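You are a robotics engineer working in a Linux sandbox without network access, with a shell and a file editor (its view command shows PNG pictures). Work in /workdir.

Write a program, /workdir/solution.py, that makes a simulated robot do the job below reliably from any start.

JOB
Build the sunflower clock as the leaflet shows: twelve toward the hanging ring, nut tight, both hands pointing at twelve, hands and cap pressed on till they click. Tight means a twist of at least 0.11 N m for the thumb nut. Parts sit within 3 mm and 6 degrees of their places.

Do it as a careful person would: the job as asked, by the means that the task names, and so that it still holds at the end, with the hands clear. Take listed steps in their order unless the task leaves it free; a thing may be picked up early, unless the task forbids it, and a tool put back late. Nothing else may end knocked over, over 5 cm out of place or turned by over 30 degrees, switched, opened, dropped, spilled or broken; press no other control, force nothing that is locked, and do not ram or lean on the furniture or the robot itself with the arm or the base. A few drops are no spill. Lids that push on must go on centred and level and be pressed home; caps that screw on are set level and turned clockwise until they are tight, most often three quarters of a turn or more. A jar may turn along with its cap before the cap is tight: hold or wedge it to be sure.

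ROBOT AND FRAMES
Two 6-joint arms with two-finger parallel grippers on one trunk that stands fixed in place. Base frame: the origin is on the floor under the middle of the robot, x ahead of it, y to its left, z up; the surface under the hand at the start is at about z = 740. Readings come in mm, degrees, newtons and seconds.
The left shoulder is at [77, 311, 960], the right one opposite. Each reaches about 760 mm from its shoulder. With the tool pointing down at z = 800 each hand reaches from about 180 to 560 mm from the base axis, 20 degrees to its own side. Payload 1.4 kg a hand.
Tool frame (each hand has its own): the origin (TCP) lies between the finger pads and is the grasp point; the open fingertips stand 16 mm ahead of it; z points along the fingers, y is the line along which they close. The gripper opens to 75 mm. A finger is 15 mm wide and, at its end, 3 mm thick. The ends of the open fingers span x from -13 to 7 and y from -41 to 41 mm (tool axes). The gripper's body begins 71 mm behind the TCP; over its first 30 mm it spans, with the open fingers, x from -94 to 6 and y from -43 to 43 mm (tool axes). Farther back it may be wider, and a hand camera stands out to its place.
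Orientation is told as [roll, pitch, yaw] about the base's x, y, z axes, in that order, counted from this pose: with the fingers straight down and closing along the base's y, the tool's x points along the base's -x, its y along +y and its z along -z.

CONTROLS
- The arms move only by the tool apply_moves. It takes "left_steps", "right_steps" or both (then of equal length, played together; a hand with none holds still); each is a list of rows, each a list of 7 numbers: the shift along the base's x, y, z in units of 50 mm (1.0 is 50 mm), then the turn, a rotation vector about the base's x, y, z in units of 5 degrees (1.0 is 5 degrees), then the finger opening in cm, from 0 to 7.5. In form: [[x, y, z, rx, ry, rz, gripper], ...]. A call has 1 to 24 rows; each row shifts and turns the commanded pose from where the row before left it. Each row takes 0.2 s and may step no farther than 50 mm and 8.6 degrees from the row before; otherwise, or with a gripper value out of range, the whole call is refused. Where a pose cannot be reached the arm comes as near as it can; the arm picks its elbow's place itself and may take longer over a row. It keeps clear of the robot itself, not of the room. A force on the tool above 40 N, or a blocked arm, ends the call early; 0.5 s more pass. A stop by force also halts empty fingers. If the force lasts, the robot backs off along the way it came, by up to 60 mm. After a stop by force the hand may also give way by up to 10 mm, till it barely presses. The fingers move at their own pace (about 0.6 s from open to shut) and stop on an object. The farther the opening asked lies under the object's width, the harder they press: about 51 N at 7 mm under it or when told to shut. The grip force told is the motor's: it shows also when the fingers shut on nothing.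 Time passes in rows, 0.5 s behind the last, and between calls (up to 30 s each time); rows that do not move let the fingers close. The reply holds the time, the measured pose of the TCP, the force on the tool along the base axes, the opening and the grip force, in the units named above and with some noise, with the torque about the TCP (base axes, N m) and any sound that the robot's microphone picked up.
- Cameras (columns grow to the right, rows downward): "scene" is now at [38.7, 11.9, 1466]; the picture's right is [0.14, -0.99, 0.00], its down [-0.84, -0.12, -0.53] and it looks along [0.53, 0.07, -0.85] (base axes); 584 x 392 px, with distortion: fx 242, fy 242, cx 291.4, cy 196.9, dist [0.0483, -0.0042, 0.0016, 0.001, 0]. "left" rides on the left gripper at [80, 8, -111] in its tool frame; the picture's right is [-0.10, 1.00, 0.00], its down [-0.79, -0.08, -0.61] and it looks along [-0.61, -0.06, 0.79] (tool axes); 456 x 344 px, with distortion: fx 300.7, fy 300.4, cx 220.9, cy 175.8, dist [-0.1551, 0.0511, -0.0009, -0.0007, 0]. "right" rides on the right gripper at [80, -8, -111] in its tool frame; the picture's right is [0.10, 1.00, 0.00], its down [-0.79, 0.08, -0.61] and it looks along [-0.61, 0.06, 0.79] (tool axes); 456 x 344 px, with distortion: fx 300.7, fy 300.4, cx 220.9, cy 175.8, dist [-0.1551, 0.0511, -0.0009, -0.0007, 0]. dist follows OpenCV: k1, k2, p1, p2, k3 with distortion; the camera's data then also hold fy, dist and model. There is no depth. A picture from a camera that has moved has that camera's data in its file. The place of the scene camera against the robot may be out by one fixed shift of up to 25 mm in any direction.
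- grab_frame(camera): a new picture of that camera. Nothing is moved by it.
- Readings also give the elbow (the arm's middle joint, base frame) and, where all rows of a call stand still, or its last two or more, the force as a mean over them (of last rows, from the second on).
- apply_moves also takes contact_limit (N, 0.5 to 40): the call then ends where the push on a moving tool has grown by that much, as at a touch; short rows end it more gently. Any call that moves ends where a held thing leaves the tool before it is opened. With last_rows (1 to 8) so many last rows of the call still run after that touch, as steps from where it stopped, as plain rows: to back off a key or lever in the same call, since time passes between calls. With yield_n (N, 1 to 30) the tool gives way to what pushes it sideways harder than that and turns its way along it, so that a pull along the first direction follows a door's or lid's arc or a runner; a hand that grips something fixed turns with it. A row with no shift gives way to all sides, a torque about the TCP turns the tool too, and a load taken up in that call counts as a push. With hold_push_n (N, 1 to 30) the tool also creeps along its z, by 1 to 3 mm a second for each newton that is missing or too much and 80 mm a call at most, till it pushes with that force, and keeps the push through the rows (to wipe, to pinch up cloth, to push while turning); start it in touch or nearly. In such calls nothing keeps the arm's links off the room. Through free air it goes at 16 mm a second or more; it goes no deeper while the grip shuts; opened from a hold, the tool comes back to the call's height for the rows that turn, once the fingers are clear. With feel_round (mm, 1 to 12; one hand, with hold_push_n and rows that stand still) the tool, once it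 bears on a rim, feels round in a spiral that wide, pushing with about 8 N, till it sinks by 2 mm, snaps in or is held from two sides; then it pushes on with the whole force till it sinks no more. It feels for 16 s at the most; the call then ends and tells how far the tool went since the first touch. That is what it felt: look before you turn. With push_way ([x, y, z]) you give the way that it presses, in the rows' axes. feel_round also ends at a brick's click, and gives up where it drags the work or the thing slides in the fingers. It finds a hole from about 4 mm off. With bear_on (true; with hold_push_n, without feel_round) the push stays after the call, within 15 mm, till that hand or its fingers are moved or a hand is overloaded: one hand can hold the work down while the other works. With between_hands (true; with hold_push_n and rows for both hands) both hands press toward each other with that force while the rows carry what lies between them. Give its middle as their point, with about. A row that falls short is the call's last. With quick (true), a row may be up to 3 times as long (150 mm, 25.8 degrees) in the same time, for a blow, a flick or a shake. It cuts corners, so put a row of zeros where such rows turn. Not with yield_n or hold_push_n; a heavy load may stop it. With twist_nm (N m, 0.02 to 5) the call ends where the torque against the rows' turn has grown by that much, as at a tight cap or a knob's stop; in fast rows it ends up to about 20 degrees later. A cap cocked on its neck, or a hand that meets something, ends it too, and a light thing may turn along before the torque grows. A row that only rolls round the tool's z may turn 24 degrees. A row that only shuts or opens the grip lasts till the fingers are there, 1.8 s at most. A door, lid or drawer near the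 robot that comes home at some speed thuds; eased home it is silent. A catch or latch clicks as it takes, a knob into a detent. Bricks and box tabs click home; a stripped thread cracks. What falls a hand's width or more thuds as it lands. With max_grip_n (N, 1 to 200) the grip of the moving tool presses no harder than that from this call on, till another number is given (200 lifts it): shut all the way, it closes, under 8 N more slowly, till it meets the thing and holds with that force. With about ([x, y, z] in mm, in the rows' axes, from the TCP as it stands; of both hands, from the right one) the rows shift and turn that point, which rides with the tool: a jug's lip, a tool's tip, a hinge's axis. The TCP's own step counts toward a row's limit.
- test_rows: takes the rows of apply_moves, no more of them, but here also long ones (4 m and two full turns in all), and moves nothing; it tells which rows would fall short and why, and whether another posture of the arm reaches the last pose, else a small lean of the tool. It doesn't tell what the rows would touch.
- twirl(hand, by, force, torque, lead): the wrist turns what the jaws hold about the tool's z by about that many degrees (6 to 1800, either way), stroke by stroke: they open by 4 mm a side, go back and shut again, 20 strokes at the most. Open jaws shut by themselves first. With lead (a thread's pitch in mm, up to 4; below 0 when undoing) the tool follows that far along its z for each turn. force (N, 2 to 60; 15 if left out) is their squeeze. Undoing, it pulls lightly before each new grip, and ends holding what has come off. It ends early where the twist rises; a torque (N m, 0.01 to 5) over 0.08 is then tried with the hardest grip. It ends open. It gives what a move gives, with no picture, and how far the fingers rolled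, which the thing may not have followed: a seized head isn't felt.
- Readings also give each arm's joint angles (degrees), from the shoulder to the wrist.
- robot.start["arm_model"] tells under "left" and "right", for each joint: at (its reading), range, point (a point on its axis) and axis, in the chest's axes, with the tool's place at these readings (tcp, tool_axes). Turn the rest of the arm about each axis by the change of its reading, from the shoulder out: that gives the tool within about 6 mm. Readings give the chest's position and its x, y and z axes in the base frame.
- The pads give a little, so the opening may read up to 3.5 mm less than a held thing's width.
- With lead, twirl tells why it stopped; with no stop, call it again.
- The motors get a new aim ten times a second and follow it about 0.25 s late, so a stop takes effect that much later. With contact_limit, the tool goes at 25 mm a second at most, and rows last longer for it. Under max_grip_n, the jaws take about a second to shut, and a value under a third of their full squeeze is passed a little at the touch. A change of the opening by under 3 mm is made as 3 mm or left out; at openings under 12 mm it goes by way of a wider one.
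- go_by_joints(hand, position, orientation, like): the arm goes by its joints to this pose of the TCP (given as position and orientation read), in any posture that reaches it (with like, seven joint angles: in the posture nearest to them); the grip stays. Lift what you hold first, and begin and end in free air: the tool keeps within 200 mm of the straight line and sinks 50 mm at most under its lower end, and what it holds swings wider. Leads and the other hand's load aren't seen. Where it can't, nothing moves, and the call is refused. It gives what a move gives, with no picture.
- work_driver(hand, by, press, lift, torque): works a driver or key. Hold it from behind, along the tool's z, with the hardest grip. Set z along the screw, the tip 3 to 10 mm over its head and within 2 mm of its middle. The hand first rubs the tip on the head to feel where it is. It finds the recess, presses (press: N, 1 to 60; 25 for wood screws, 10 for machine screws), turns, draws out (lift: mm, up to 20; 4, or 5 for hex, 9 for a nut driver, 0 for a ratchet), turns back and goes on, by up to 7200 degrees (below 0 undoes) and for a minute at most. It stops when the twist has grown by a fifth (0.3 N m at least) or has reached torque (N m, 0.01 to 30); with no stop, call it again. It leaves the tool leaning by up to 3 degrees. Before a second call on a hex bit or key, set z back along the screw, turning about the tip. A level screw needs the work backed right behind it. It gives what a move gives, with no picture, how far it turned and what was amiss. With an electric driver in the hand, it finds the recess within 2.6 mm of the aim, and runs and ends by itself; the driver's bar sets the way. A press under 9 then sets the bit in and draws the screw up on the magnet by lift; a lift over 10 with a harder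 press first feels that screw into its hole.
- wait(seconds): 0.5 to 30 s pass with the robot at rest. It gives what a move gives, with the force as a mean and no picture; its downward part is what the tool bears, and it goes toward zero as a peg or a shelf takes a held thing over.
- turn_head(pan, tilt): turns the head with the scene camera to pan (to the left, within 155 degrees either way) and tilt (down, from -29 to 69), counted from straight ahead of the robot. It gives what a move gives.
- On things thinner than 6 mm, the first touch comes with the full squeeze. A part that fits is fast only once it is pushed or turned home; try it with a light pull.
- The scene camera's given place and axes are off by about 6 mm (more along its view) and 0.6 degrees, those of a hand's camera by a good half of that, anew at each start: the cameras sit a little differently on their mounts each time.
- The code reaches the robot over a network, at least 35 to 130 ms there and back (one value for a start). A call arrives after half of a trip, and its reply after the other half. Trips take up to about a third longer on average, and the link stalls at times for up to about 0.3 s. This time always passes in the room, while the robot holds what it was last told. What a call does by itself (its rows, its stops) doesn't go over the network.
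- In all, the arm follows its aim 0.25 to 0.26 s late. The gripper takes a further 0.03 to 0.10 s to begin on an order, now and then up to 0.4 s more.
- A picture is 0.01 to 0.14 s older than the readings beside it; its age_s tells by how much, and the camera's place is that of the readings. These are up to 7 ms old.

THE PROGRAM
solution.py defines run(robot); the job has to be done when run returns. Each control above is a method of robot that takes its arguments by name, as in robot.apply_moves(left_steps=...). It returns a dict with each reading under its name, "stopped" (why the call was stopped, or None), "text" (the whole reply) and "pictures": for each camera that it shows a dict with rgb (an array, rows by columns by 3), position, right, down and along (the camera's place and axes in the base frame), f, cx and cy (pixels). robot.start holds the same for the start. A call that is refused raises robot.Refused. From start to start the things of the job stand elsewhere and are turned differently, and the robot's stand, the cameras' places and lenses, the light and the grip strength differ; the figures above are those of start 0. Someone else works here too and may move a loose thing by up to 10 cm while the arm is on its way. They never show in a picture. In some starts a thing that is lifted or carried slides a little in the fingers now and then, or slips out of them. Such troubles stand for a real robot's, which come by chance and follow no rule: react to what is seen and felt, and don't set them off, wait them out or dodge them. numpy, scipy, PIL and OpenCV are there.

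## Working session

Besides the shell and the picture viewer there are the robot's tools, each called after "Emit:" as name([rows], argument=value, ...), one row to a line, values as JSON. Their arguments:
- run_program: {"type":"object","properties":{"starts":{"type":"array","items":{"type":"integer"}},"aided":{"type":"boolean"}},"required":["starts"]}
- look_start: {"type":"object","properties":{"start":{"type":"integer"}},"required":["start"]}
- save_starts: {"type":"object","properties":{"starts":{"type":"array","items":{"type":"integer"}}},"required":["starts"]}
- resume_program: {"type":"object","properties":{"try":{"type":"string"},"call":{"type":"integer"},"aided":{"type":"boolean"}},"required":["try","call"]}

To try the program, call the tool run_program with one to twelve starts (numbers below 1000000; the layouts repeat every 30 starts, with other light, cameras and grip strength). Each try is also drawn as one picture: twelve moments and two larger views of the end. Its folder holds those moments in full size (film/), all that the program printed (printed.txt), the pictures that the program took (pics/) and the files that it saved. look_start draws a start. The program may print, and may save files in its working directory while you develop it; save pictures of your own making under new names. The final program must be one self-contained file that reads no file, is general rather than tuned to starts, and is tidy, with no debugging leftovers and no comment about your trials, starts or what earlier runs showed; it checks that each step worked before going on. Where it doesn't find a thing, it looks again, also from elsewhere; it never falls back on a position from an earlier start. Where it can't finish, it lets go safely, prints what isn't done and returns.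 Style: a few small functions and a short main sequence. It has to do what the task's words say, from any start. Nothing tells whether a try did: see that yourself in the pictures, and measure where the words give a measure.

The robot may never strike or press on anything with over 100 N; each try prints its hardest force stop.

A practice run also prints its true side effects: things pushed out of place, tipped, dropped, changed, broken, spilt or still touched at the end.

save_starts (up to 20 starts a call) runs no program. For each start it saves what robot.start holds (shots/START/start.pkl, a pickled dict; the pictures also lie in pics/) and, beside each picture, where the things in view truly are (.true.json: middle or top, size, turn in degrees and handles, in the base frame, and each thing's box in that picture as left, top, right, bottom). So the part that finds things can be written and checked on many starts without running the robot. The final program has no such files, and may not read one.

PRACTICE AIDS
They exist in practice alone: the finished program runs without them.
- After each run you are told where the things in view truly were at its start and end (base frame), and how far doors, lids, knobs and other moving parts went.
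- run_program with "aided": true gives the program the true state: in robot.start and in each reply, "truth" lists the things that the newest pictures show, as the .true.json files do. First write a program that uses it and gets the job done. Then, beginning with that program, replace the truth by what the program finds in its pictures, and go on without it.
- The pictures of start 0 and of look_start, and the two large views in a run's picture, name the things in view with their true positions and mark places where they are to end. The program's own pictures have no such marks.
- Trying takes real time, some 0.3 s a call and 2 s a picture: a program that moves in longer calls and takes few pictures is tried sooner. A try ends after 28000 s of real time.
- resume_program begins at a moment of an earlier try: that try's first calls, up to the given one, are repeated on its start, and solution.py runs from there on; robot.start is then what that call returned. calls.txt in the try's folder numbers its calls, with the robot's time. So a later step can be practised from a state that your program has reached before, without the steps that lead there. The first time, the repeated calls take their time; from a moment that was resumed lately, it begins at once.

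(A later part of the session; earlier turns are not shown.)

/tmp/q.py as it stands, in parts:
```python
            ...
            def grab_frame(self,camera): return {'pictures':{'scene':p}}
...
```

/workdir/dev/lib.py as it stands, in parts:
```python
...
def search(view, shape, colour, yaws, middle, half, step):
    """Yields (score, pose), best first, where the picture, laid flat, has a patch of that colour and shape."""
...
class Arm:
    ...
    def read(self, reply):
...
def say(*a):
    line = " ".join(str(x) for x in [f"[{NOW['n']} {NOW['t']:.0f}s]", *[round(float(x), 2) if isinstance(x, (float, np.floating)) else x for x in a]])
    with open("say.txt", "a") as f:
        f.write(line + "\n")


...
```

```bash
cd /workdir; cat > dev/leans.py <<'E'
import re,glob,numpy as np,collections
rows=[]
for f in sorted(glob.glob('/workdir/runs/0[34]*/say.txt')):
    if int(f.split('/')[3][:3])<35: continue
    L=open(f).read().split('\n')
    for i,l in enumerate(L):
        m=re.search(r'-> (\w+) (\w) tool\[([^\]]*)\] lean (\d+)',l)
        if m and i+1<len(L) and 'lift  petal' in L[i+1]:
            tool=np.fromstring(m[3],sep=' ');pet=np.fromstring(re.search(r'petal\[([^\]]*)\]',L[i+1])[1],sep=' ')
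            along=w=None;out='ok';d=None
            for k in L[i+2:i+60]:
                if 'picked at' in k and along is None:
                    along=np.fromstring(re.search(r'\[([^\]]*)\] w',k)[1],sep=' ');w=float(re.search(r'w ([\d.-]+)',k)[1])
                if 'MISSED' in k: out=k.split('MISSED')[1][:70];break
                if re.search(r'\] (mount|fetch|set_petal|insert)',k):break
            turn=round(((tool[3]-pet[3])%360)/180)%2*180
            rows.append((f.split('/')[3],l.split()[0],m[1],int(m[4]),turn,along,w,out,pet))
C=collections.Counter()
for r in rows:
    C[(r[3]//8*8,r[4],'ok' if r[7]=='ok' else 'left' if 'left the' in r[7] or 'stopped' in r[7] else 'caught' if 'caught' in r[7] else 'other')]+=1
for k in sorted(C):print(k,C[k])
np.set_printoptions(precision=1,suppress=True)
for r in rows:
    if r[3]>=31 and r[4]==180 or r[7]!='ok': print(*r)
E
python3 dev/leans.py | cut -c1-200
```

```text
(0, 0, 'caught') 1
(0, 0, 'ok') 7
(0, 180, 'ok') 27
(8, 0, 'left') 1
(8, 0, 'ok') 139
(8, 0, 'other') 27
(8, 180, 'caught') 5
(8, 180, 'left') 11
(8, 180, 'ok') 506
(8, 180, 'other') 162
(16, 0, 'caught') 1
(16, 0, 'left') 1
(16, 0, 'ok') 70
(16, 0, 'other') 4
(16, 180, 'ok') 55
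(16, 180, 'other') 7
(24, 0, 'left') 1
(24, 0, 'ok') 60
(24, 0, 'other') 2
(24, 180, 'left') 1
(24, 180, 'ok') 15
(24, 180, 'other') 1
(32, 0, 'ok') 10
(32, 0, 'other') 1
(32, 180, 'left') 1
(32, 180, 'ok') 4
(32, 180, 'other') 1
(40, 0, 'ok') 21
(40, 0, 'other') 1
(40, 180, 'caught') 1
(40, 180, 'left') 1
(40, 180, 'ok') 1
035_start14 [61 move 16 180 None None  in sight the petal is not where it was [350.2  28.6 746.8 144.3]
035_start21 [40 move 16 180 None None  in sight the petal is not where it was [ 360.8  -87.3  744.3 -141.4]
035_start29 [192 move 28 0 None None  in edge the left arm was stopped: stopped in row 2 (left hand): the f [231.5 317.6 742.8  27. ]
035_start4 [151 move 37 180 None None  in edge the left arm was stopped: stopped in row 2 (left hand): the f [ 235.1  183.1  742.  -136. ]
035_start4 [161 move 37 180 [11.3 -3.   4.7] 43.2 ok [ 235.4  184.8  741.4 -135.8]
035_start6 [176 move 35 180 None None  in pick the fingers did not get down beside the petal [ 362.2  224.8  743.7 -103. ]
036_start34 [161 move 37 180 [10.7 -0.1  3.2] 43.4 ok [ 235.1  183.1  742.2 -135.8]
036_start37 [63 move 10 180 None None  in sight the petal is not where it was [ 512.2 -117.   746.5  -88.7]
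036_start43 [424 move 15 0 [9.4 3.7 0.3] 43.4  in set_down the left arm was stopped: stopped in row 6 (left hand): t [559.4 431.1 746.5 -44.5]
036_start43 [576 set 10 180 [ 4.4 -1.1 -0.1] 43.4  in sight_hold the petal is not in the hand [ 382.1  -47.6  772.6 -136.3]
036_start44 [495 move 41 180 [11.7  2.4  2.7] 43.4 ok [ 698.7  463.9  748.1 -155.1]
036_start44 [563 set 10 180 [ 7.2 -0.9 -1. ] 43.4  in sight_hold the petal is not in the hand [ 385.3  -43.9  772.  -136.2]
036_start47 [1085 set 11 180 [8.9 0.5 0.2] 43.5  in sight_hold the petal is not in the hand [449.1 -79.1 772.1 -91.8]
036_start49 [196 set 15 180 None None  in sight the petal is not where it was [ 335.2  262.1  743.5 -153.9]
036_start49 [394 set 10 180 None None  in pick the fingers did not get down beside the petal [ 529.6  392.6  748.7 -113.7]
036_start51 [40 move 17 180 None None  in sight the petal is not where it was [ 361.2  -87.8  744.4 -141.9]
036_start51 [643 set 10 180 [ 5.  -0.5  0.1] 43.5  in sight_hold the petal is not in the hand [ 392.3  -47.3  772.8 -135.2]
036_start51 [715 set 10 180 None None  in pick the fingers did not get down beside the petal [ 350.5  -35.7  773.7 -171.4]
036_start51 [726 set 24 180 [ 9.4 -1.  -0.1] 43.4  in sight_clock the clock is not where it was [ 350.7  -34.3  773.7 -173. ]
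036_start53 [565 set 10 180 [ 5.2 -0.5 -0.4] 43.3  in approach the right arm was stopped: stopped in row 7 (right hand): [ 398.5  -56.   771.6 -125.4]
036_start53 [936 move 16 180 [ 7.5 -3.7  1.5] 43.3  in fetch the petal can't be brought to its place [ 262.5 -117.1  741.5 -120.1]
036_start53 [955 move 16 180 [ 9.1 -2.7  1.7] 43.3  in fetch the petal can't be brought to its place [ 264.3 -115.6  741.3 -120. ]
036_start53 [972 move 16 180 [ 8.4 -4.2  1.6] 43.3  in fetch the petal can't be brought to its place [ 263.1 -116.6  741.1 -120. ]
036_start53 [992 move 16 180 [ 8.9 -1.8  2. ] 43.3  in fetch the petal can't be brought to its place [ 263.6 -116.3  741.2 -120. ]
036_start59 [629 move 8 180 [ 5.7 -2.2 -7.5] 43.7  in set_down the right arm was stopped: stopped in row 7 (right hand): [ 391.8  -50.6  781.7 -133. ]
036_start59 [1034 set 10 180 [ 7.3  0.7 -1. ] 43.4  in sight_hold the petal is not in the hand [ 364.8   13.1  778.6 -178.5]
037_start44 [477 move 33 180 [ 1.2 -4.   2. ] 43.4 ok [650.8 424.7 747.7 164. ]
038_start61 [130 move 10 180 [ 8.2 -0.4  0.8] 43.6  in pick the right arm was stopped: stopped in row 2 (right hand): the [ 296.5 -133.9  737.3 -119. ]
038_start61 [148 move 10 180 [6.2 0.  0.8] 43.4  in pick the right arm was stopped: stopped in row 2 (right hand): the [ 296.1 -134.5  738.9 -120.2]
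038_start61 [169 move 10 180 [5.2 4.3 2.3] 43.6  in pick the right arm was stopped: stopped in row 2 (right hand): the [ 294.9 -132.5  736.7 -118.5]
038_start61 [187 move 10 180 [ 8.2 -0.9  0.7] 43.6  in pick the right arm was stopped: stopped in row 2 (right hand): the [ 296.4 -132.5  736.8 -118.6]
038_start61 [205 move 10 180 None None  in pick the right arm was stopped: stopped in row 2 (right hand): the [ 297.  -131.8  736.7 -118.8]
038_start61 [279 move 10 180 [7.3 1.4 0.9] 43.6  in fetch the petal can't be brought to its place [ 296.2 -132.5  738.8 -120.4]
038_start61 [296 move 10 180 [8.8 4.3 2.8] 43.6  in fetch the petal can't be brought to its place [ 296.6 -130.6  736.9 -118.3]
038_start61 [315 move 10 180 [6.2 0.1 0.6] 43.6  in fetch the petal can't be brought to its place [ 294.8 -135.7  738.8 -120.5]
038_start61 [334 move 10 180 [4.3 2.7 2.8] 43.7  in fetch the petal can't be brought to its place [ 295.4 -133.7  737.5 -119.2]
038_start61 [396 move 10 180 [9.4 2.7 2.5] 43.6  in fetch the petal can't be brought to its place [ 297.1 -131.7  737.3 -119.1]
038_start61 [416 move 10 180 [9.1 0.7 1. ] 43.6  in fetch the petal can't be brought to its place [ 296.5 -132.2  737.2 -119.1]
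038_start61 [433 move 10 180 [6.6 2.2 0.6] 43.6  in fetch the petal can't be brought to its place [ 295.8 -133.5  738.3 -119.6]
038_start61 [451 move 10 180 [8.7 1.3 0.6] 43.6  in fetch the petal can't be brought to its place [ 295.9 -134.1  738.9 -120. ]
038_start61 [469 move 10 180 [5.8 2.4 2.7] 43.7  in fetch the petal can't be brought to its place [ 296.4 -132.   736.9 -118.9]
038_start61 [542 move 10 180 [8.7 2.2 0.6] 43.6  in fetch the petal can't be brought to its place [ 295.8 -132.1  738.6 -120.1]
038_start61 [561 move 10 180 [6.4 2.2 0.7] 43.4  in fetch the petal can't be brought to its place [ 294.6 -132.4  738.9 -120. ]
038_start61 [582 move 10 180 [8.3 2.4 0.3] 43.6  in fetch the petal can't be brought to its place [ 295.5 -131.   737.4 -119. ]
038_start61 [602 move 10 180 [8.9 2.7 2.9] 43.6  in fetch the petal can't be brought to its place [ 295.3 -130.2  737.  -118.6]
038_start61 [680 move 10 180 [7.2 0.4 3. ] 43.6  in fetch the petal can't be brought to its place [ 295.9 -132.   736.9 -119. ]
038_start61 [697 move 10 180 [ 8.2 -0.5  0.9] 43.6  in fetch the petal can't be brought to its place [ 294.2 -132.3  738.6 -119.9]
038_start61 [716 move 10 180 [9.7 2.7 0.7] 43.6  in fetch the petal can't be brought to its place [ 296.4 -130.6  737.3 -118.5]
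038_start61 [736 move 10 180 [10.3  3.4  0.7] 43.6  in fetch the petal can't be brought to its place [ 294.1 -133.9  738.  -119.9]
038_start61 [797 move 10 180 [6.9 0.6 0.5] 43.6  in fetch the petal can't be brought to its place [ 294.5 -132.   738.9 -119.8]
038_start61 [816 move 10 180 [9.1 3.6 0.6] 43.6  in fetch the petal can't be brought to its place [ 295.4 -130.3  737.2 -118.5]
038_start61 [834 move 10 180 [7.8 3.  2.8] 43.6  in fetch the petal can't be brought to its place [ 294.4 -132.4  736.9 -118.8]
038_start61 [852 move 10 180 [4.7 1.9 1. ] 43.6  in fetch the petal can't be brought to its place [ 294.9 -133.5  736.5 -118.8]
038_start61 [870 move 10 180 [6.7 0.5 1. ] 43.6  in fetch the petal can't be brought to its place [ 296.7 -133.   736.9 -119.2]
038_start64 [178 move 10 180 [ 3.5 -2.5 -0.8] 43.7  in fetch the petal can't be brought to its place [ 534.6 -192.5  745.4  180. ]
038_start64 [196 move 10 180 [ 8.7  0.6 -0.8] 44.0  in fetch the petal can't be brought to its place [ 536.1 -189.1  745.2 -179.6]
038_start64 [217 move 10 180 [ 2.2  2.8 -0.5] 44.0  in fetch the petal can't be brought to its place [ 535.1 -189.9  745.4 -179.7]
038_start64 [238 move 10 180 [ 3.6 -1.  -0.7] 44.0  in fetch the petal can't be brought to its place [ 535.6 -192.   745.4  179.7]
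038_start64 [319 move 10 180 [ 7.3  0.8 -0.9] 43.7  in fetch the petal can't be brought to its place [ 534.4 -189.7  745.2 -179.6]
038_start64 [340 move 10 180 [ 4.8  2.8 -0.7] 43.7  in fetch the petal can't be brought to its place [ 535.1 -189.5  745.2 -179.5]
038_start64 [358 move 10 180 [10.   4.  -0.8] 43.5  in fetch the petal can't be brought to its place [ 534.  -189.4  745.3 -179.5]
038_start64 [377 move 10 180 [ 5.9  4.3 -0.3] 43.7  in fetch the petal can't be brought to its place [ 535.4 -190.4  745.2 -179.7]
038_start64 [457 move 10 180 [10.   3.8 -1. ] 43.5  in fetch the petal can't be brought to its place [ 535.  -188.9  745.3 -179.7]
038_start64 [477 move 10 180 [ 5.8  1.8 -0.7] 43.7  in fetch the petal can't be brought to its place [ 534.3 -191.   745.4 -179.6]
038_start64 [494 move 10 180 [ 4.8 -0.5 -0.2] 43.4  in fetch the petal can't be brought to its place [ 535.4 -190.4  745.3 -179.6]
038_start64 [513 move 10 180 [ 6.7  1.5 -0.3] 43.7  in fetch the petal can't be brought to its place [ 535.3 -188.9  745.1 -179.6]
038_start64 [591 move 10 180 [ 3.8  1.1 -0.7] 43.7  in fetch the petal can't be brought to its place [ 534.5 -190.9  745.1 -179.3]
038_start64 [609 move 10 180 [10.4  4.7 -0.6] 43.5  in fetch the petal can't be brought to its place [ 535.4 -188.8  745.5 -178. ]
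038_start64 [630 move 10 180 [10.1  3.8 -1.1] 43.5  in fetch the petal can't be brought to its place [ 529.4 -192.9  745.5 -179.6]
038_start64 [649 move 10 180 [ 8.2 -0.7 -0.9] 44.0  in fetch the petal can't be brought to its place [ 535.2 -193.   745.1  179.9]
038_start64 [730 move 10 180 [ 8.2  2.4 -1. ] 43.7  in fetch the petal can't be brought to its place [ 535.6 -191.3  745.3 -179.7]
038_start64 [747 move 10 180 [13.8 -2.  -0.7] 43.5  in fetch the petal can't be brought to its place [ 535.4 -192.6  745.2  180. ]
038_start64 [767 move 10 180 [ 4.7  0.6 -0.8] 43.4  in fetch the petal can't be brought to its place [ 535.  -193.5  745.3 -179.8]
038_start64 [788 move 10 180 [ 3.4 -1.6 -0.9] 43.7  in fetch the petal can't be brought to its place [ 536.4 -192.1  745.1 -179.9]
038_start64 [867 move 10 180 [ 3.7 -2.4 -0.6] 43.9  in fetch the petal can't be brought to its place [ 534.6 -192.6  745.1 -179.9]
038_start64 [887 move 10 180 [ 9.8 -1.5 -0.9] 44.0  in fetch the petal can't be brought to its place [ 535.7 -192.   745.   180. ]
038_start64 [908 move 10 180 [ 3.4 -2.  -0.9] 44.0  in fetch the petal can't be brought to its place [ 533.4 -191.7  744.9 -179.8]
038_start64 [926 move 10 180 [ 6.2  0.5 -0.6] 43.4  in fetch the petal can't be brought to its place [ 534.5 -190.8  745.3 -179.8]
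038_start72 [42 move 3 0 [ 8.3  2.1 -0.7] 43.5  in pick the clock back was not caught [289.7  -6.7 738.4  -6.4]
038_start72 [76 move 10 180 [ 6.4 -3.6  0.3] 43.5  in pick the clock back was not caught [248.1 -46.3 742.   89.9]
038_start72 [107 move 10 180 [10.3  1.1  0.2] 43.5  in pick the clock back was not caught [253.1 -52.3 742.   90.7]
038_start72 [141 move 10 180 [8.9 3.7 0.5] 43.5  in pick the clock back was not caught [252.6 -52.4 742.1  90.5]
038_start72 [174 move 10 180 [7.1 2.4 0.6] 43.5  in pick the clock back was not caught [251.  -54.  742.1  90.2]
038_start72 [210 move 10 180 [ 4.8 -1.4  0.4] 43.5  in pick the clock back was not caught [249.  -54.9 742.6  90. ]
038_start73 [137 move 10 0 [ 8.8  2.7 -1. ] 43.5  in fetch the petal can't be brought to its place [ 254.7 -106.5  743.4  -89.4]
038_start73 [155 move 10 0 [11.3  3.2 -1.1] 43.4  in fetch the petal can't be brought to its place [ 253.3 -109.2  743.5  -89.9]
038_start73 [175 move 10 0 [11.3  3.7 -0.7] 43.4  in fetch the petal can't be brought to its place [ 254.2 -108.9  743.2  -89.9]
038_start73 [196 move 10 0 [12.2  3.5 -1. ] 43.4  in fetch the petal can't be brought to its place [ 254.1 -109.3  743.7  -89.9]
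038_start73 [274 move 10 0 [11.3  3.8 -0.7] 43.7  in fetch the petal can't be brought to its place [ 251.6 -106.   743.7  -89.4]
038_start73 [292 move 10 0 [11.2  3.2 -1. ] 43.5  in fetch the petal can't be brought to its place [ 253.7 -106.5  743.6  -89.9]
038_start73 [312 move 10 0 [14.1  2.6 -0.7] 42.6  in fetch the petal can't be brought to its place [ 253.6 -108.1  743.6  -90. ]
038_start73 [330 move 10 0 [12.2  2.7 -1.1] 42.9  in fetch the petal can't be brought to its place [ 253.7 -110.1  743.6  -90. ]
038_start73 [412 move 10 0 [10.8  3.5 -0.5] 43.4  in fetch the petal can't be brought to its place [ 253.9 -109.7  743.4  -89.8]
038_start73 [431 move 10 0 [12.5  4.  -1. ] 43.2  in fetch the petal can't be brought to its place [ 254.  -106.4  743.5  -89.6]
038_start73 [450 move 10 0 [11.   4.2 -0.3] 43.4  in fetch the petal can't be brought to its place [ 255.3 -106.9  743.5  -89.4]
038_start73 [468 move 10 0 [11.9  3.5 -0.7] 43.4  in fetch the petal can't be brought to its place [ 253.6 -106.8  743.5  -89.8]
038_start73 [549 move 10 0 [10.3  3.2 -0.7] 43.5  in fetch the petal can't be brought to its place [ 254.5 -107.5  743.3  -89.6]
038_start73 [567 move 10 0 [ 9.3  1.6 -1.4] 43.5  in fetch the petal can't be brought to its place [ 255.  -108.7  743.5  -89.6]
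038_start73 [588 move 10 0 [11.3  4.  -1. ] 43.4  in fetch the petal can't be brought to its place [ 253.5 -106.6  743.4  -89.9]
038_start73 [609 move 10 0 [13.1  4.6 -1. ] 43.0  in fetch the petal can't be brought to its place [ 253.7 -107.8  743.7  -89.6]
038_start73 [687 move 10 0 [10.   4.1 -1. ] 43.5  in fetch the petal can't be brought to its place [ 254.6 -107.5  743.8  -89.6]
038_start73 [705 move 10 0 [ 3.5  2.3 -1. ] 43.5  in fetch the petal can't be brought to its place [ 253.1 -107.   743.8  -89.8]
038_start73 [726 move 10 0 [10.1  1.2 -1. ] 43.5  in fetch the petal can't be brought to its place [ 255.9 -106.6  743.6  -89.7]
038_start73 [743 move 10 0 [10.4  4.3 -0.8] 43.5  in fetch the petal can't be brought to its place [ 252.  -110.1  743.7  -89.9]
038_start73 [826 move 10 0 [11.   4.2 -0.7] 43.5  in fetch the petal can't be brought to its place [ 251.2 -107.4  743.8  -90.2]
038_start73 [847 move 10 0 [ 9.3  3.9 -0.9] 43.5  in fetch the petal can't be brought to its place [ 255.7 -108.8  743.6  -89.7]
038_start73 [865 move 10 0 [ 8.5  3.1 -0.9] 43.5  in fetch the petal can't be brought to its place [ 253.7 -107.   743.5  -89.7]
038_start73 [886 move 10 0 [ 6.6  4.2 -1. ] 43.5  in fetch the petal can't be brought to its place [ 252.7 -108.   743.4  -89.7]
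038_start76 [145 move 10 180 [ 3.1 -1.2  0.6] 43.6  in fetch the petal can't be brought to its place [ 297.1 -127.8  741.7  119.7]
038_start76 [163 move 10 180 [8.4 1.8 0.9] 43.6  in fetch the petal can't be brought to its place [ 299.4 -126.8  741.9  120.6]
038_start76 [182 move 10 180 [ 4.2 -1.1  0.8] 43.6  in fetch the petal can't be brought to its place [ 299.7 -126.9  741.5  120.3]
038_start76 [201 move 10 180 [9.3 0.7 0.8] 43.6  in fetch the petal can't be brought to its place [ 299.  -128.2  742.1  120.5]
038_start76 [276 move 10 180 [7.3 1.3 0.8] 43.6  in fetch the petal can't be brought to its place [ 297.2 -124.2  741.9  120. ]
038_start76 [295 move 10 180 [8.4 0.9 1.1] 43.6  in fetch the petal can't be brought to its place [ 296.6 -127.9  741.9  120.1]
< truncated lines 147-149 >
...12 move 10 180 [10.1  1.7  0.9] 43.6  in fetch the petal can't be brought to its place [ 300.7 -128.8  741.5  120.1]
038_start76 [433 move 10 180 [ 7.2 -1.8  0.5] 43.6  in fetch the petal can't be brought to its place [ 299.5 -126.7  741.9  120.4]
038_start76 [450 move 10 180 [ 7.2 -1.2  0.7] 43.6  in fetch the petal can't be brought to its place [ 297.8 -128.4  741.8  118.6]
038_start76 [467 move 10 180 [ 7.3 -0.1  1. ] 43.6  in fetch the petal can't be brought to its place [ 300.  -128.3  742.1  120.2]
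038_start76 [546 move 10 180 [3.6 0.5 1. ] 43.6  in fetch the petal can't be brought to its place [ 298.8 -126.9  741.7  120.4]
038_start76 [564 move 10 180 [ 5.4 -1.5  0.8] 43.6  in fetch the petal can't be brought to its place [ 296.2 -129.4  742.   120. ]
038_start76 [585 move 10 180 [6.3 0.8 1.2] 43.6  in fetch the petal can't be brought to its place [ 300.2 -127.   741.9  120.4]
038_start76 [604 move 10 180 [10.1 -0.9  0.8] 43.6  in fetch the petal can't be brought to its place [ 300.8 -126.3  741.8  120. ]
038_start76 [684 move 10 180 [9.6 1.1 1. ] 43.6  in fetch the petal can't be brought to its place [ 299.  -124.1  741.6  120.5]
038_start76 [702 move 10 180 [8.5 0.8 0.7] 43.6  in fetch the petal can't be brought to its place [ 299.8 -126.7  741.9  120.4]
038_start76 [720 move 10 180 [12.7  0.7  0.6] 43.7  in fetch the petal can't be brought to its place [ 299.  -127.2  741.6  120.4]
038_start76 [741 move 10 180 [ 5.1 -0.2  0.7] 43.6  in fetch the petal can't be brought to its place [ 299.7 -126.4  741.9  120.2]
038_start76 [817 move 10 180 [ 4.9 -2.6  0.9] 43.6  in fetch the petal can't be brought to its place [ 293.6 -128.   742.   119.9]
038_start76 [838 move 10 180 [6.7 0.1 0.8] 43.6  in fetch the petal can't be brought to its place [ 298.4 -126.8  742.   120.4]
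038_start76 [858 move 10 180 [ 3.8 -0.2  0.7] 43.6  in fetch the petal can't be brought to its place [ 299.3 -126.8  742.   120.5]
038_start76 [878 move 10 180 [ 7.5 -0.9  0.5] 43.6  in fetch the petal can't be brought to its place [ 296.4 -127.4  742.1  120. ]
038_start77 [151 move 10 180 [4.8 0.6 0.4] 43.3  in fetch the petal can't be brought to its place [ 311.4 -150.   738.1 -120.1]
038_start77 [169 move 10 180 [ 5.1 -0.2  0.3] 43.3  in fetch the petal can't be brought to its place [ 309.8 -150.1  738.3 -120.1]
038_start77 [186 move 10 180 [9.3 1.2 0.4] 43.3  in fetch the petal can't be brought to its place [ 310.9 -149.   738.4 -119.9]
038_start77 [207 move 10 180 [6.5 0.7 0.5] 43.3  in fetch the petal can't be brought to its place [ 310.1 -151.4  738.3 -120. ]
038_start77 [282 move 10 180 [ 5.8 -0.7  0.3] 43.3  in fetch the petal can't be brought to its place [ 310.4 -150.2  738.4 -120.3]
038_start77 [299 move 10 180 [7.2 1.1 0.7] 43.3  in fetch the petal can't be brought to its place [ 310.1 -150.   738.3 -120.1]
038_start77 [319 move 10 180 [6.2 1.8 0. ] 43.3  in fetch the petal can't be brought to its place [ 310.9 -150.   738.5 -119.4]
038_start77 [338 move 10 180 [ 5.9 -0.2  0.5] 43.3  in fetch the petal can't be brought to its place [ 309.7 -151.   738.1 -120.1]
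038_start77 [397 move 10 180 [ 6.3 -0.1  0.4] 43.3  in fetch the petal can't be brought to its place [ 310.5 -150.7  738.6 -119.9]
038_start77 [414 move 10 180 [6.5 2.6 0.2] 43.3  in fetch the petal can't be brought to its place [ 309.  -150.1  738.4 -119.7]
038_start77 [433 move 10 180 [6.3 1.  0.3] 43.3  in fetch the petal can't be brought to its place [ 312.  -150.   738.3 -120. ]
038_start77 [450 move 10 180 [ 9.2 -0.6  0.2] 43.3  in fetch the petal can't be brought to its place [ 310.9 -150.   738.5 -120. ]
038_start77 [470 move 10 180 [ 7.   0.9 -0.2] 43.3  in fetch the petal can't be brought to its place [ 311.5 -149.8  738.  -119.9]
038_start77 [547 move 10 180 [ 6.5 -0.5  0.5] 43.3  in fetch the petal can't be brought to its place [ 308.6 -151.8  738.5 -120.2]
038_start77 [564 move 10 180 [ 7.3 -1.9  0.2] 43.3  in fetch the petal can't be brought to its place [ 310.2 -151.3  738.5 -120. ]
038_start77 [582 move 10 180 [8.3 2.2 0.3] 43.3  in fetch the petal can't be brought to its place [ 309.5 -147.6  738.5 -119.3]
038_start77 [601 move 10 180 [4.4 2.4 0. ] 43.3  in fetch the petal can't be brought to its place [ 309.6 -149.9  738.2 -119.9]
038_start77 [640 move 10 180 [10.2 -0.2  0.5] 43.7  in pick the right arm was stopped: stopped in row 1 (right hand): the [ 311.3 -150.2  737.8 -119.7]
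038_start77 [661 move 10 180 [3.6 0.8 0.6] 43.3  in pick the right arm was stopped: stopped in row 1 (right hand): the [ 310.7 -149.8  738.4 -120.1]
038_start77 [679 move 10 180 [7.6 0.3 0.3] 43.3  in pick the right arm was stopped: stopped in row 1 (right hand): the [ 310.8 -150.4  738.4 -120. ]
038_start77 [699 move 10 180 None None  in pick the right arm was stopped: stopped in row 1 (right hand): the [ 310.4 -147.9  738.5 -119.8]
038_start77 [769 move 10 180 [5.7 0.  0.5] 43.3  in fetch the petal can't be brought to its place [ 311.3 -150.1  738.3 -120.3]
038_start77 [790 move 10 180 [6.3 2.1 0.2] 43.3  in fetch the petal can't be brought to its place [ 309.8 -149.2  738.4 -119.7]
038_start77 [808 move 10 180 [8.2 0.1 0.1] 43.3  in fetch the petal can't be brought to its place [ 310.9 -151.3  738.2 -120.3]
038_start77 [825 move 10 180 [7.3 0.1 0.2] 43.3  in fetch the petal can't be brought to its place [ 309.6 -150.8  738.4 -120. ]
038_start81 [138 move 10 180 [7.4 1.6 0.5] 43.5  in fetch the petal can't be brought to its place [ 293.6 -135.6  738.6 -120.2]
038_start81 [155 move 10 180 [5.7 2.1 0.7] 43.5  in fetch the petal can't be brought to its place [ 294.2 -132.6  737.5 -118.8]
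038_start81 [176 move 10 180 [9.9 2.  0.9] 43.8  in fetch the petal can't be brought to its place [ 294.6 -134.5  738.8 -119.9]
038_start81 [196 move 10 180 [9.6 1.2 0.8] 43.5  in fetch the petal can't be brought to its place [ 296.1 -134.6  736.8 -119.2]
038_start81 [254 move 10 180 [5.6 1.3 0.6] 43.5  in fetch the petal can't be brought to its place [ 295.  -133.   738.7 -119.8]
038_start81 [274 move 10 180 [6.8 1.2 0.5] 43.5  in fetch the petal can't be brought to its place [ 293.9 -136.4  738.5 -120.2]
038_start81 [291 move 10 180 [8.3 1.7 0.5] 43.5  in fetch the petal can't be brought to its place [ 294.6 -135.4  738.6 -120.1]
038_start81 [308 move 10 180 [10.6  2.9  0.3] 43.8  in fetch the petal can't be brought to its place [ 293.7 -133.8  738.4 -119.7]
038_start81 [327 move 10 180 [8.7 1.1 2.4] 43.5  in fetch the petal can't be brought to its place [ 296.4 -134.1  736.8 -119.1]
038_start81 [400 move 10 180 [9.2 1.1 0.6] 43.8  in fetch the petal can't be brought to its place [ 295.7 -134.3  736.9 -119. ]
038_start81 [419 move 10 180 [6.9 3.  0.7] 43.5  in fetch the petal can't be brought to its place [ 293.2 -134.   737.6 -119.5]
038_start81 [440 move 10 180 [10.   3.4  0.6] 43.8  in fetch the petal can't be brought to its place [ 292.7 -134.7  737.5 -119.3]
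038_start81 [459 move 10 180 [8.1 4.3 2.7] 43.5  in fetch the petal can't be brought to its place [ 295.8 -134.6  736.8 -119. ]
038_start81 [538 move 10 180 [10.1  2.6  0.5] 43.8  in fetch the petal can't be brought to its place [ 295.1 -134.9  737.7 -119.2]
038_start81 [557 move 10 180 [8.1 2.4 0.6] 43.5  in fetch the petal can't be brought to its place [ 294.2 -134.6  738.8 -120. ]
038_start81 [574 move 10 180 [ 9.1 -0.2  0.6] 43.5  in fetch the petal can't be brought to its place [ 294.3 -136.4  738.8 -120.4]
038_start81 [592 move 10 180 [6.8 2.8 1. ] 43.5  in fetch the petal can't be brought to its place [ 292.5 -134.4  738.9 -119.9]
038_start81 [650 move 10 180 [8.3 3.4 0.7] 43.5  in fetch the petal can't be brought to its place [ 294.6 -135.3  738.7 -120. ]
038_start81 [668 move 10 180 [9.2 1.9 0.4] 43.5  in fetch the petal can't be brought to its place [ 294.5 -136.1  738.6 -120.4]
038_start81 [685 move 10 180 [8.3 1.4 0.8] 43.5  in fetch the petal can't be brought to its place [ 295.4 -134.1  737.6 -119.2]
038_start81 [702 move 10 180 [7.5 1.2 0.5] 43.5  in fetch the petal can't be brought to its place [ 293.3 -134.7  738.4 -119.6]
038_start81 [720 move 10 180 [8.5 0.2 0.8] 43.5  in fetch the petal can't be brought to its place [ 294.2 -137.1  738.7 -120.3]
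038_start81 [799 move 10 180 [5.5 2.6 0.8] 43.5  in fetch the petal can't be brought to its place [ 294.7 -133.2  737.3 -119. ]
038_start81 [818 move 10 180 [9.4 0.8 0.3] 43.8  in fetch the petal can't be brought to its place [ 293.4 -135.3  738.9 -120.2]
038_start81 [838 move 10 180 [8.9 0.9 1. ] 43.5  in fetch the petal can't be brought to its place [ 296.4 -134.6  736.8 -118.8]
038_start81 [855 move 10 180 [5.2 2.  0.5] 43.5  in fetch the petal can't be brought to its place [ 294.6 -134.3  738.5 -120. ]
038_start89 [522 move 10 180 [ 6.8 -0.3  1.4] 43.5  in fetch the petal can't be brought to its place [ 552.8  379.8  747.5 -179.7]
038_start89 [541 move 10 180 [ 9.1 -3.3 -0. ] 43.5  in fetch the petal can't be brought to its place [ 520.8  331.9  747.6 -179.9]
038_start89 [558 move 10 180 [ 5.3 -2.7  0.1] 43.5  in fetch the petal can't be brought to its place [ 519.5  331.8  747.5 -180. ]
038_start89 [576 move 10 180 [7.9 0.5 0.1] 43.5  in fetch the petal can't be brought to its place [ 520.4  333.5  747.7 -179.7]
038_start89 [643 move 10 180 [6.1 0.6 0.2] 43.5  in fetch the petal can't be brought to its place [ 522.6  333.9  747.5 -179.6]
038_start89 [662 move 10 180 [ 6.7 -0.8  0.5] 43.5  in fetch the petal can't be brought to its place [ 521.1  333.3  747.5 -179.8]
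038_start89 [678 move 10 180 [ 6.2 -1.6  0.1] 43.5  in fetch the petal can't be brought to its place [516.6 332.7 747.6 180. ]
038_start89 [695 move 10 180 [ 5.4 -0.3  0.3] 43.5  in fetch the petal can't be brought to its place [519.6 333.3 747.9 179.8]
038_start89 [715 move 10 180 [ 6.3  0.2 -0.1] 43.5  in fetch the petal can't be brought to its place [519.4 333.1 747.7 179.9]
038_start89 [798 move 10 180 [ 5.   0.2 -0. ] 43.5  in fetch the petal can't be brought to its place [ 522.6  333.5  747.5 -179.9]
038_start89 [817 move 10 180 [ 6.  -1.8  0.7] 43.5  in fetch the petal can't be brought to its place [521.  332.3 747.5 179.8]
038_start89 [834 move 10 180 [ 4.  -2.   0.4] 43.5  in fetch the petal can't be brought to its place [ 521.1  332.6  747.6 -179.9]
038_start89 [851 move 10 180 [4.3 1.3 0.3] 43.5  in fetch the petal can't be brought to its place [520.2 333.6 747.8 179.8]
038_start89 [932 move 10 180 [5.9 0.8 0. ] 43.5  in fetch the petal can't be brought to its place [522.3 334.3 747.8 179.9]
038_start89 [952 move 10 180 [ 6.5 -0.6  0.3] 43.5  in fetch the petal can't be brought to its place [ 522.1  332.3  747.5 -180. ]
038_start89 [970 move 10 180 [ 4.4 -0.4  0. ] 43.5  in fetch the petal can't be brought to its place [ 521.7  333.5  747.5 -179.8]
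038_start89 [989 move 10 180 [ 6.4 -0.6  0. ] 43.5  in fetch the petal can't be brought to its place [519.3 332.1 748.  180. ]
038_start89 [1067 move 10 180 [ 5.6 -0.4 -0.3] 43.5  in fetch the petal can't be brought to its place [ 520.5  332.5  747.7 -180. ]
038_start89 [1085 move 10 180 [ 4.9 -0.8  0.1] 43.5  in fetch the petal can't be brought to its place [519.9 332.2 747.5 179.9]
038_start89 [1102 move 10 180 [ 7.4 -1.3 -0.1] 43.5  in fetch the petal can't be brought to its place [ 519.1  333.4  747.8 -179.9]
038_start89 [1123 move 10 180 [ 8.2 -0.5  0.2] 43.5  in fetch the petal can't be brought to its place [ 521.9  332.5  747.4 -180. ]
038_start89 [1206 move 10 180 [ 8.   0.7 -0.1] 43.5  in fetch the petal can't be brought to its place [520.7 333.1 747.6 179.8]
038_start89 [1225 move 10 180 [ 6.5 -0.   0.1] 43.5  in fetch the petal can't be brought to its place [ 521.6  333.1  747.7 -179.8]
038_start89 [1246 move 10 180 [ 6.  -0.7  0.3] 43.5  in fetch the petal can't be brought to its place [519.2 332.6 747.4 180. ]
038_start89 [1263 move 10 180 [ 5.3 -0.8 -0.3] 43.5  in fetch the petal can't be brought to its place [ 520.7  333.8  747.7 -179.9]
039_start91 [62 move 10 180 None None  in sight the petal is not where it was [ 512.1 -119.1  747.8  -89.7]
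039_start94 [78 move 37 180 [ 9.2 -3.3  2.9] 43.3 ok [ 233.5  182.7  742.4 -136.1]
039_start98 [558 move 40 0 None None  in pick the fingers did not get down beside the petal [713.5 365.2 749.1 -13. ]
040_start120 [217 set 21 0 [ 8.8  1.7 -6.1] 43.5  in approach it fell [328.1 402.5 746.1   1.5]
040_start122 [499 set 12 180 [ 8.5  2.4 -0.7] 43.5  in approach it fell [462.8 521.  748.3 -62.6]
040_start123 [429 set 10 180 [ 9.3 -3.3 -0.5] 43.4  in approach it fell [532.8 368.8 749.8  82.8]
040_start126 [240 move 9 180 [ 7.  -3.5 -0.4] 43.5  in approach it fell [ 425.2  394.1  748.  -179.5]
040_start126 [261 set 16 0 [ 8.  -0.8  1.3] 43.5  in approach it fell [445.2 294.5 747.1 -89.2]
040_start126 [548 move 40 180 [13.2  3.3  3.5] 43.3  in set_down the left arm was stopped (stopped in row 22 (left hand):  [ 712.6  308.   749.2 -161.2]
040_start127 [213 move 14 0 [9.1 5.5 0.9] 43.4  in approach it fell [366.4 287.3 743.6 102.3]
040_start127 [233 set 23 0 [13.4  0.5  0.8] 43.7  in approach it fell [445.9 291.8 748.2  -0.2]
040_start129 [265 set 16 0 None None  in pick the petal was not caught [509.3 331.6 748.2  90.3]
040_start129 [504 set 10 180 [ 8.7 -2.6 -0.6] 43.5  in approach it fell [519.7 328.7 747.3 104.9]
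040_start130 [253 move 13 180 [ 5.3  2.3 -2.5] 43.3  in approach it fell [ 355.   468.   747.6 -131.4]
040_start130 [275 set 16 0 [ 8.6 -5.   0.4] 43.3  in approach it fell [325.3 547.3 742.4 119.6]
040_start131 [174 set 24 0 None None  in sight the petal is not where it was [311.7 311.6 739.3  54.4]
040_start131 [424 set 10 180 [ 6.  -3.9 -0.4] 43.7  in approach it fell [508.5 278.5 748.4 102.4]
040_start134 [266 set 24 0 [ 8.9 -1.2  1. ] 43.7  in approach it fell [521.6  16.6 774.1 -20.1]
040_start134 [767 move 13 0 [ 13.9   4.8 -12.7] 43.7  in sight_hold the petal is not in the hand [484.5 -53.3 767.  -65. ]
040_start135 [197 move 10 180 None None  in sight the petal is not where it was [433.4 302.7 747.4 110.2]
040_start135 [356 set 10 180 [ 2.5  4.1 -0.9] 43.5  in approach it fell [ 520.7  527.1  749.5 -139.4]
040_start138 [351 set 10 180 [ 8.2 -1.1 -0.6] 44.1  in approach it fell [541.1 340.8 748.4  99.6]
040_start139 [389 set 10 180 [ 8.8 -1.2 -0.6] 43.7  in approach it fell [528.2 335.5 748.7 126.7]
046_start152 [730 move 32 0 None None  in sight the petal is not where it was [558.2  14.8 766.5 -43. ]
046_start152 [820 move 22 0 [-31.5  -4.4  -0.4] 17.6  in set_down the left arm was stopped (stopped in row 5 (left hand): t [559.6  12.3 764.3 -35.2]
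046_start156 [79 set 12 0 None None  in sight the petal is not where it was [ 351.8 -154.2  745.5  -33. ]
046_start156 [561 move 40 180 None None  in pick the petal was not caught [ 710.2  306.1  749.3 -161. ]
046_start164 [642 set 24 180 [ 6.1 -4.   2.1] 43.3  in lift the left arm was stopped (stopped in row 4 (left hand): the h [561.9 483.8 748.1 142.8]
```

```bash
cd /workdir; cp solution.py /tmp/e16build.py; cat > solution.py <<'E'
def show(robot, tag):
    r = robot.grab_frame(camera="left")
    print(tag, [(t["centre"], t["yaw"], t["tilt"]) for t in r.get("truth", []) if "petal" in t["name"] and t["centre"][0] > 640])


def run(robot):
    show(robot, "start")
    for w in (5.0, 4.6, 4.2, 3.8, 3.0, 0):
        r = robot.apply_moves(left_steps=[[0, 0, 0, 0, 0, 0, w]] * 2)
        print(w, r["left_width"], r["left_finger_force"], r["left_position"], r["left_wrist_force"])
        show(robot, "  ")
    raise SystemExit
E
```

```text
(no output)
```

Emit:
resume_program(try="046_start156", call=572, aided=true)

```text
start 156: the program ran to its end; ended at 649 s after 13 calls; force stops 0; side effects: sc board is still touched; sc petal3 is still touched; picture: runs/047_start156/film.png
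truly, at the start (base frame, mm): clock back middle [567.0, 5.0, 794.0], turned -90.0 degrees; wooden petal middle [365.0, 227.0, 750.0], turned -102.0 degrees; wooden petal middle [429.0, 394.0, 754.0], turned -179.0 degrees; wooden petal middle [585.0, 229.0, 754.0], turned 90.0 degrees; wooden petal middle [712.0, 305.0, 754.0], turned -162.0 degrees; wooden petal middle [354.0, -154.0, 750.0], turned -34.0 degrees; wooden petal middle [510.0, -219.0, 754.0], turned -90.0 degrees; wooden petal middle [589.0, 330.0, 754.0], turned -171.0 degrees; wooden petal middle [674.0, 436.0, 752.0], turned -61.0 degrees; seed face middle [630.0, -235.0, 758.0], turned -90.0 degrees; thumb nut middle [505.0, 335.0, 753.0], turned -90.0 degrees; hour hand middle [461.0, -330.0, 753.0], turned -90.0 degrees; end cap middle [269.0, 184.0, 746.0], turned 35.0 degrees; sunflower clock parts board middle [555.0, 5.0, 744.0], turned -90.0 degrees
truly, at the end (base frame, mm): clock back middle [456.0, 50.0, 794.0], turned -90.0 degrees; wooden petal middle [523.0, 17.0, 778.0], turned -23.0 degrees; wooden petal middle [525.0, 84.0, 778.0], turned 23.0 degrees; wooden petal middle [411.0, 129.0, 778.0], turned 112.0 degrees; wooden petal middle [715.0, 304.0, 755.0], turned -153.0 degrees; wooden petal middle [477.0, -32.0, 778.0], turned -68.0 degrees; wooden petal middle [411.0, -29.0, 778.0], turned -113.0 degrees; wooden petal middle [476.0, 129.0, 778.0], turned 68.0 degrees; wooden petal middle [366.0, 82.0, 778.0], turned 158.0 degrees; seed face middle [630.0, -235.0, 758.0], turned -90.0 degrees; thumb nut middle [505.0, 335.0, 753.0], turned -90.0 degrees; hour hand middle [460.0, -330.0, 753.0], turned -90.0 degrees; minute hand middle [581.0, -355.0, 753.0], turned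 -90.0 degrees; end cap middle [251.0, 160.0, 746.0], turned 7.0 degrees; sunflower clock leaflet middle [827.0, 5.0, 873.0], turned -90.0 degrees; sunflower clock parts board middle [555.0, 5.0, 744.0], turned -90.0 degrees
start [([712.0, 305.0, 754.0], -162.0, 0)]
5.0 49.5 0.5 [691.1, 295.1, 765.5] [-8.9, 0.5, 5.3]
   [([712.0, 305.0, 754.0], -162.0, 0)]
4.6 45.8 0.4 [691.4, 295.2, 765.4] [-10.1, 0.7, 5.2]
   [([712.0, 305.0, 754.0], -161.0, 0)]
4.2 43.6 9.1 [691.8, 295.4, 765.4] [-10.4, 1.0, 4.9]
   [([712.0, 306.0, 755.0], -152.0, 1)]
3.8 42.9 38.0 [693.8, 294.9, 765.5] [-5.4, 0.7, 4.0]
   [([714.0, 305.0, 755.0], -152.0, 2)]
3.0 42.9 49.1 [694.5, 294.3, 765.7] [-3.8, 0.5, 3.8]
   [([715.0, 304.0, 755.0], -152.0, 2)]
0 42.9 49.5 [695.0, 294.2, 765.7] [-3.7, 0.8, 4.6]
   [([715.0, 304.0, 755.0], -153.0, 2)]
```

```bash
cd /workdir; ls runs | tail -3; ls runs/047_start156/pics | grep png | tail -8; python3 -c "
from PIL import Image
import glob
fs=sorted(glob.glob('runs/047_start156/pics/*_left.png'))[-7:]
ims=[Image.open(f) for f in (fs[0],fs[2],fs[3],fs[6])]
m=Image.new('RGB',(456*4,344))
for i,im in enumerate(ims): m.paste(im,(i*456,0))
m.save('/tmp/m.png')
"; cat solution.py | head -5
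```

```text
046_start159
046_start164
047_start156
622_left.png
624_left.png
626_left.png
628_left.png
630_left.png
632_left.png
634_left.png
def show(robot, tag):
    r = robot.grab_frame(camera="left")
    print(tag, [(t["centre"], t["yaw"], t["tilt"]) for t in r.get("truth", []) if "petal" in t["name"] and t["centre"][0] > 640])
```

View /tmp/m.png

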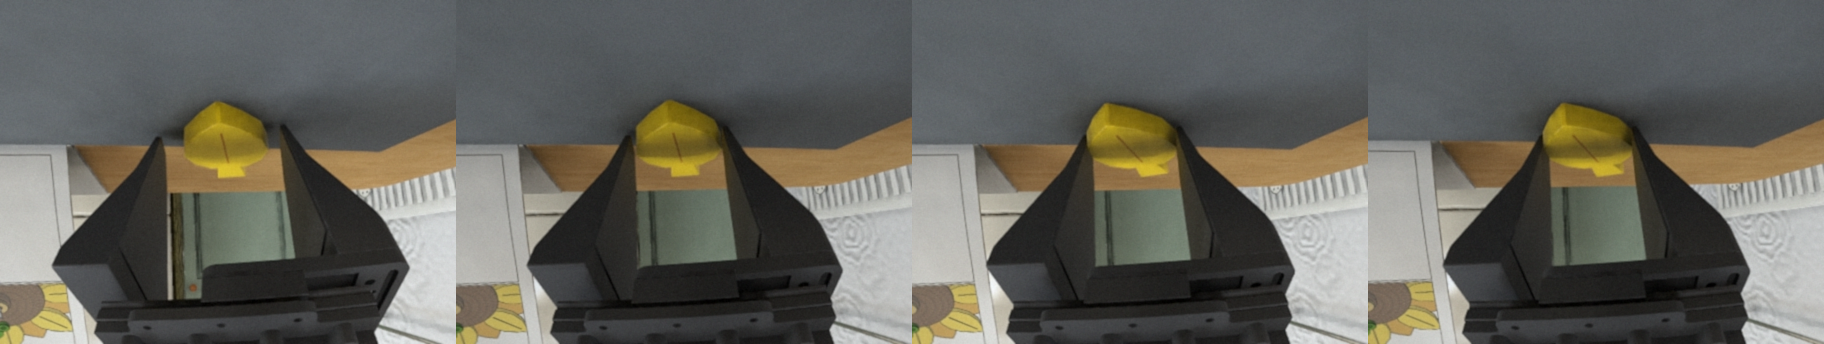

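```bash
cd /workdir; cp /tmp/final041.py solution.py; sed -i 's/^    if r\[3\]>=31 and r\[4\]==180 or r\[7\]!=.ok.: print(\*r)/    if r[5] is not None and (abs(r[5][0]-8)>6.5 or r[3]>=38): print(*r[:7],r[7][:30],r[8])/; s/^for k in sorted(C):print(k,C\[k\])//' dev/leans.py; python3 dev/leans.py | cut -c1-140 | head -50
```

```text
035_start1 [484 move 40 0 [11.  -1.3  3.9] 43.6 ok [669.7 452.4 748.4  24.3]
035_start12 [298 move 40 0 [ 9.1 -0.3  1.8] 43.5 ok [619.3 517.3 748.8 -25.2]
035_start12 [410 move 40 0 [ 9.6 -0.   3.8] 43.3 ok [680.6 368.8 748.3  -2.6]
035_start23 [467 move 40 0 [9.7 0.7 3.9] 43.6 ok [659.6 435.5 749.  -13.2]
035_start29 [202 move 28 0 [0.7 3.  2.4] 43.7 ok [231.7 317.6 743.1  27. ]
036_start42 [334 move 32 0 [-29.1   1.8   2.3] 16.5 ok [620.5 516.8 749.3 -25.6]
036_start42 [413 move 40 0 [14.6  2.3  3.7] 43.5 ok [679.8 368.3 748.1  -2.8]
036_start43 [515 move 33 0 [-33.2   4.7   1.8] 17.3 ok [698.5 395.6 747.7   8.4]
036_start44 [427 move 40 0 [-30.2   4.8  -0. ] 16.1 ok [714.6 427.1 747.6   0.4]
036_start44 [495 move 41 180 [11.7  2.4  2.7] 43.4 ok [ 698.7  463.9  748.1 -155.1]
036_start46 [138 set 10 180 [0.2 0.9 0.4] 43.9 ok [ 321.  -442.6  740.1  150. ]
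036_start53 [430 move 40 0 [-37.7   1.9   1.8] 17.9 ok [695.  376.9 748.8 -10.4]
036_start53 [1187 move 22 0 [-8.2 -2.2  2.3] 41.0 ok [519.1  20.1 773.3  16.7]
037_start44 [412 move 40 0 [-30.7   2.   -0.2] 16.4 ok [714.1 427.1 747.8   0.3]
037_start44 [477 move 33 180 [ 1.2 -4.   2. ] 43.4 ok [650.8 424.7 747.7 164. ]
038_start64 [281 move 10 180 [ 1.4 -0.9 -0.7] 43.7 ok [ 535.7 -190.4  745.2 -179.9]
038_start74 [162 move 24 0 [-6.   0.8  1.5] 40.6 ok [537.6  -9.2 773.7 -20. ]
038_start74 [320 set 24 0 [16.9 -1.7  1.6] 43.7 ok [310.  558.6 740.1  60.3]
038_start74 [528 move 40 0 [-31.4   2.5   3.4] 17.1 ok [715.  428.6 749.6   0.1]
038_start83 [375 move 40 0 [-34.8  -1.3   3.1] 17.8 ok [697.1 381.2 750.5  -9. ]
039_start102 [188 set 24 0 [18.7 -1.1  1.5] 43.9 ok [470.8 314.9 747.6  15.4]
039_start102 [469 move 32 0 [-36.7  -6.4   1.6] 19.0 ok [618.8 519.4 749.5 -25.2]
039_start102 [533 move 40 0 [14.4  3.   3.4] 44.2 ok [680.7 369.6 748.8  -3. ]
039_start103 [538 move 33 0 [-35.4   0.5   1.1] 18.0 ok [698.9 390.8 749.5   7.7]
039_start91 [536 move 33 0 [-33.1   4.6   0.2] 17.1 ok [680.2 492.8 748.6   6.8]
039_start98 [471 move 40 0 [-33.9   4.1   3.1] 17.3 ok [691.3 476.3 749.1  -9.3]
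039_start98 [568 move 40 0 [-32.5  -0.1   3.2] 16.7 ok [713.8 364.6 748.3 -12.9]
040_start120 [625 move 40 0 [-31.8   1.9   2.4] 17.1 ok [688.9 463.5 750.1  -2.5]
040_start123 [598 move 41 0 [-30.8   1.1   1.8] 16.7 ok [675.8 512.2 751.6  40.2]
040_start126 [180 move 8 0 [-37.7  10.1   2.1] 18.1 ok [ 360.8  224.2  743.3 -102.8]
040_start126 [548 move 40 180 [13.2  3.3  3.5] 43.3  in set_down the left arm was  [ 712.6  308.   749.2 -161.2]
040_start126 [583 set 24 180 [ 1.1 -4.5  1.7] 43.5 ok [615.2 270.5 748.3 158.7]
040_start127 [301 set 24 0 [16.1 -0.6  1. ] 43.7 ok [552.8 229.8 748.9  -0.1]
040_start130 [300 move 10 0 [20.7 -2.1 -1. ] 40.3 ok [466.8 179.5 749.1  -0.5]
040_start134 [202 set 24 0 [17.3 -2.3  1.7] 43.7 ok [310.6 560.2 740.3  60.3]
040_start134 [583 move 41 0 [-32.7   5.6   3.6] 17.9 ok [714.9 429.8 749.5   0. ]
040_start138 [464 move 40 0 [10.6 -5.   2.4] 43.7 ok [579.5 461.9 751.8  90.6]
046_start152 [820 move 22 0 [-31.5  -4.4  -0.4] 17.6  in set_down the left arm was  [559.6  12.3 764.3 -35.2]
046_start152 [847 move 19 0 [-31.4  -6.8  -4.6] 17.5 ok [551.2  14.6 769.2 -36.9]
046_start153 [522 move 41 0 [-33.2   2.9   3.4] 17.1 ok [677.1 513.4 750.2  40.4]
046_start155 [522 move 16 180 [-10.8   1.4   0.4] 39.4 ok [ 547.6  432.   749.8 -122.3]
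046_start155 [689 set 10 0 [15.2 -3.6 -0. ] 43.1 ok [ 522.  -148.2  748.1   31.4]
046_start155 [751 move 15 0 [-35.3  -3.2   1.2] 17.8 ok [534.5  15.5 775.  -18.8]
046_start158 [463 move 40 0 [-33.9   1.8   2.2] 17.4 ok [712.4 366.2 749.3 -12.7]
046_start158 [556 move 40 0 [-31.    1.9   1.7] 17.2 ok [690.4 475.9 750.1  -9.5]
046_start158 [816 move 13 0 [-40.3  -5.5  -0.7] 18.8 ok [535.1  13.5 775.  -20.4]
046_start164 [531 move 40 0 [-34.9   1.5  -0.8] 17.5 ok [714.8 428.2 749.6   0.2]
046_start164 [864 move 13 0 [-31.2   4.1   2.1] 16.3 ok [535.2  21.8 773.5 -29.8]
```

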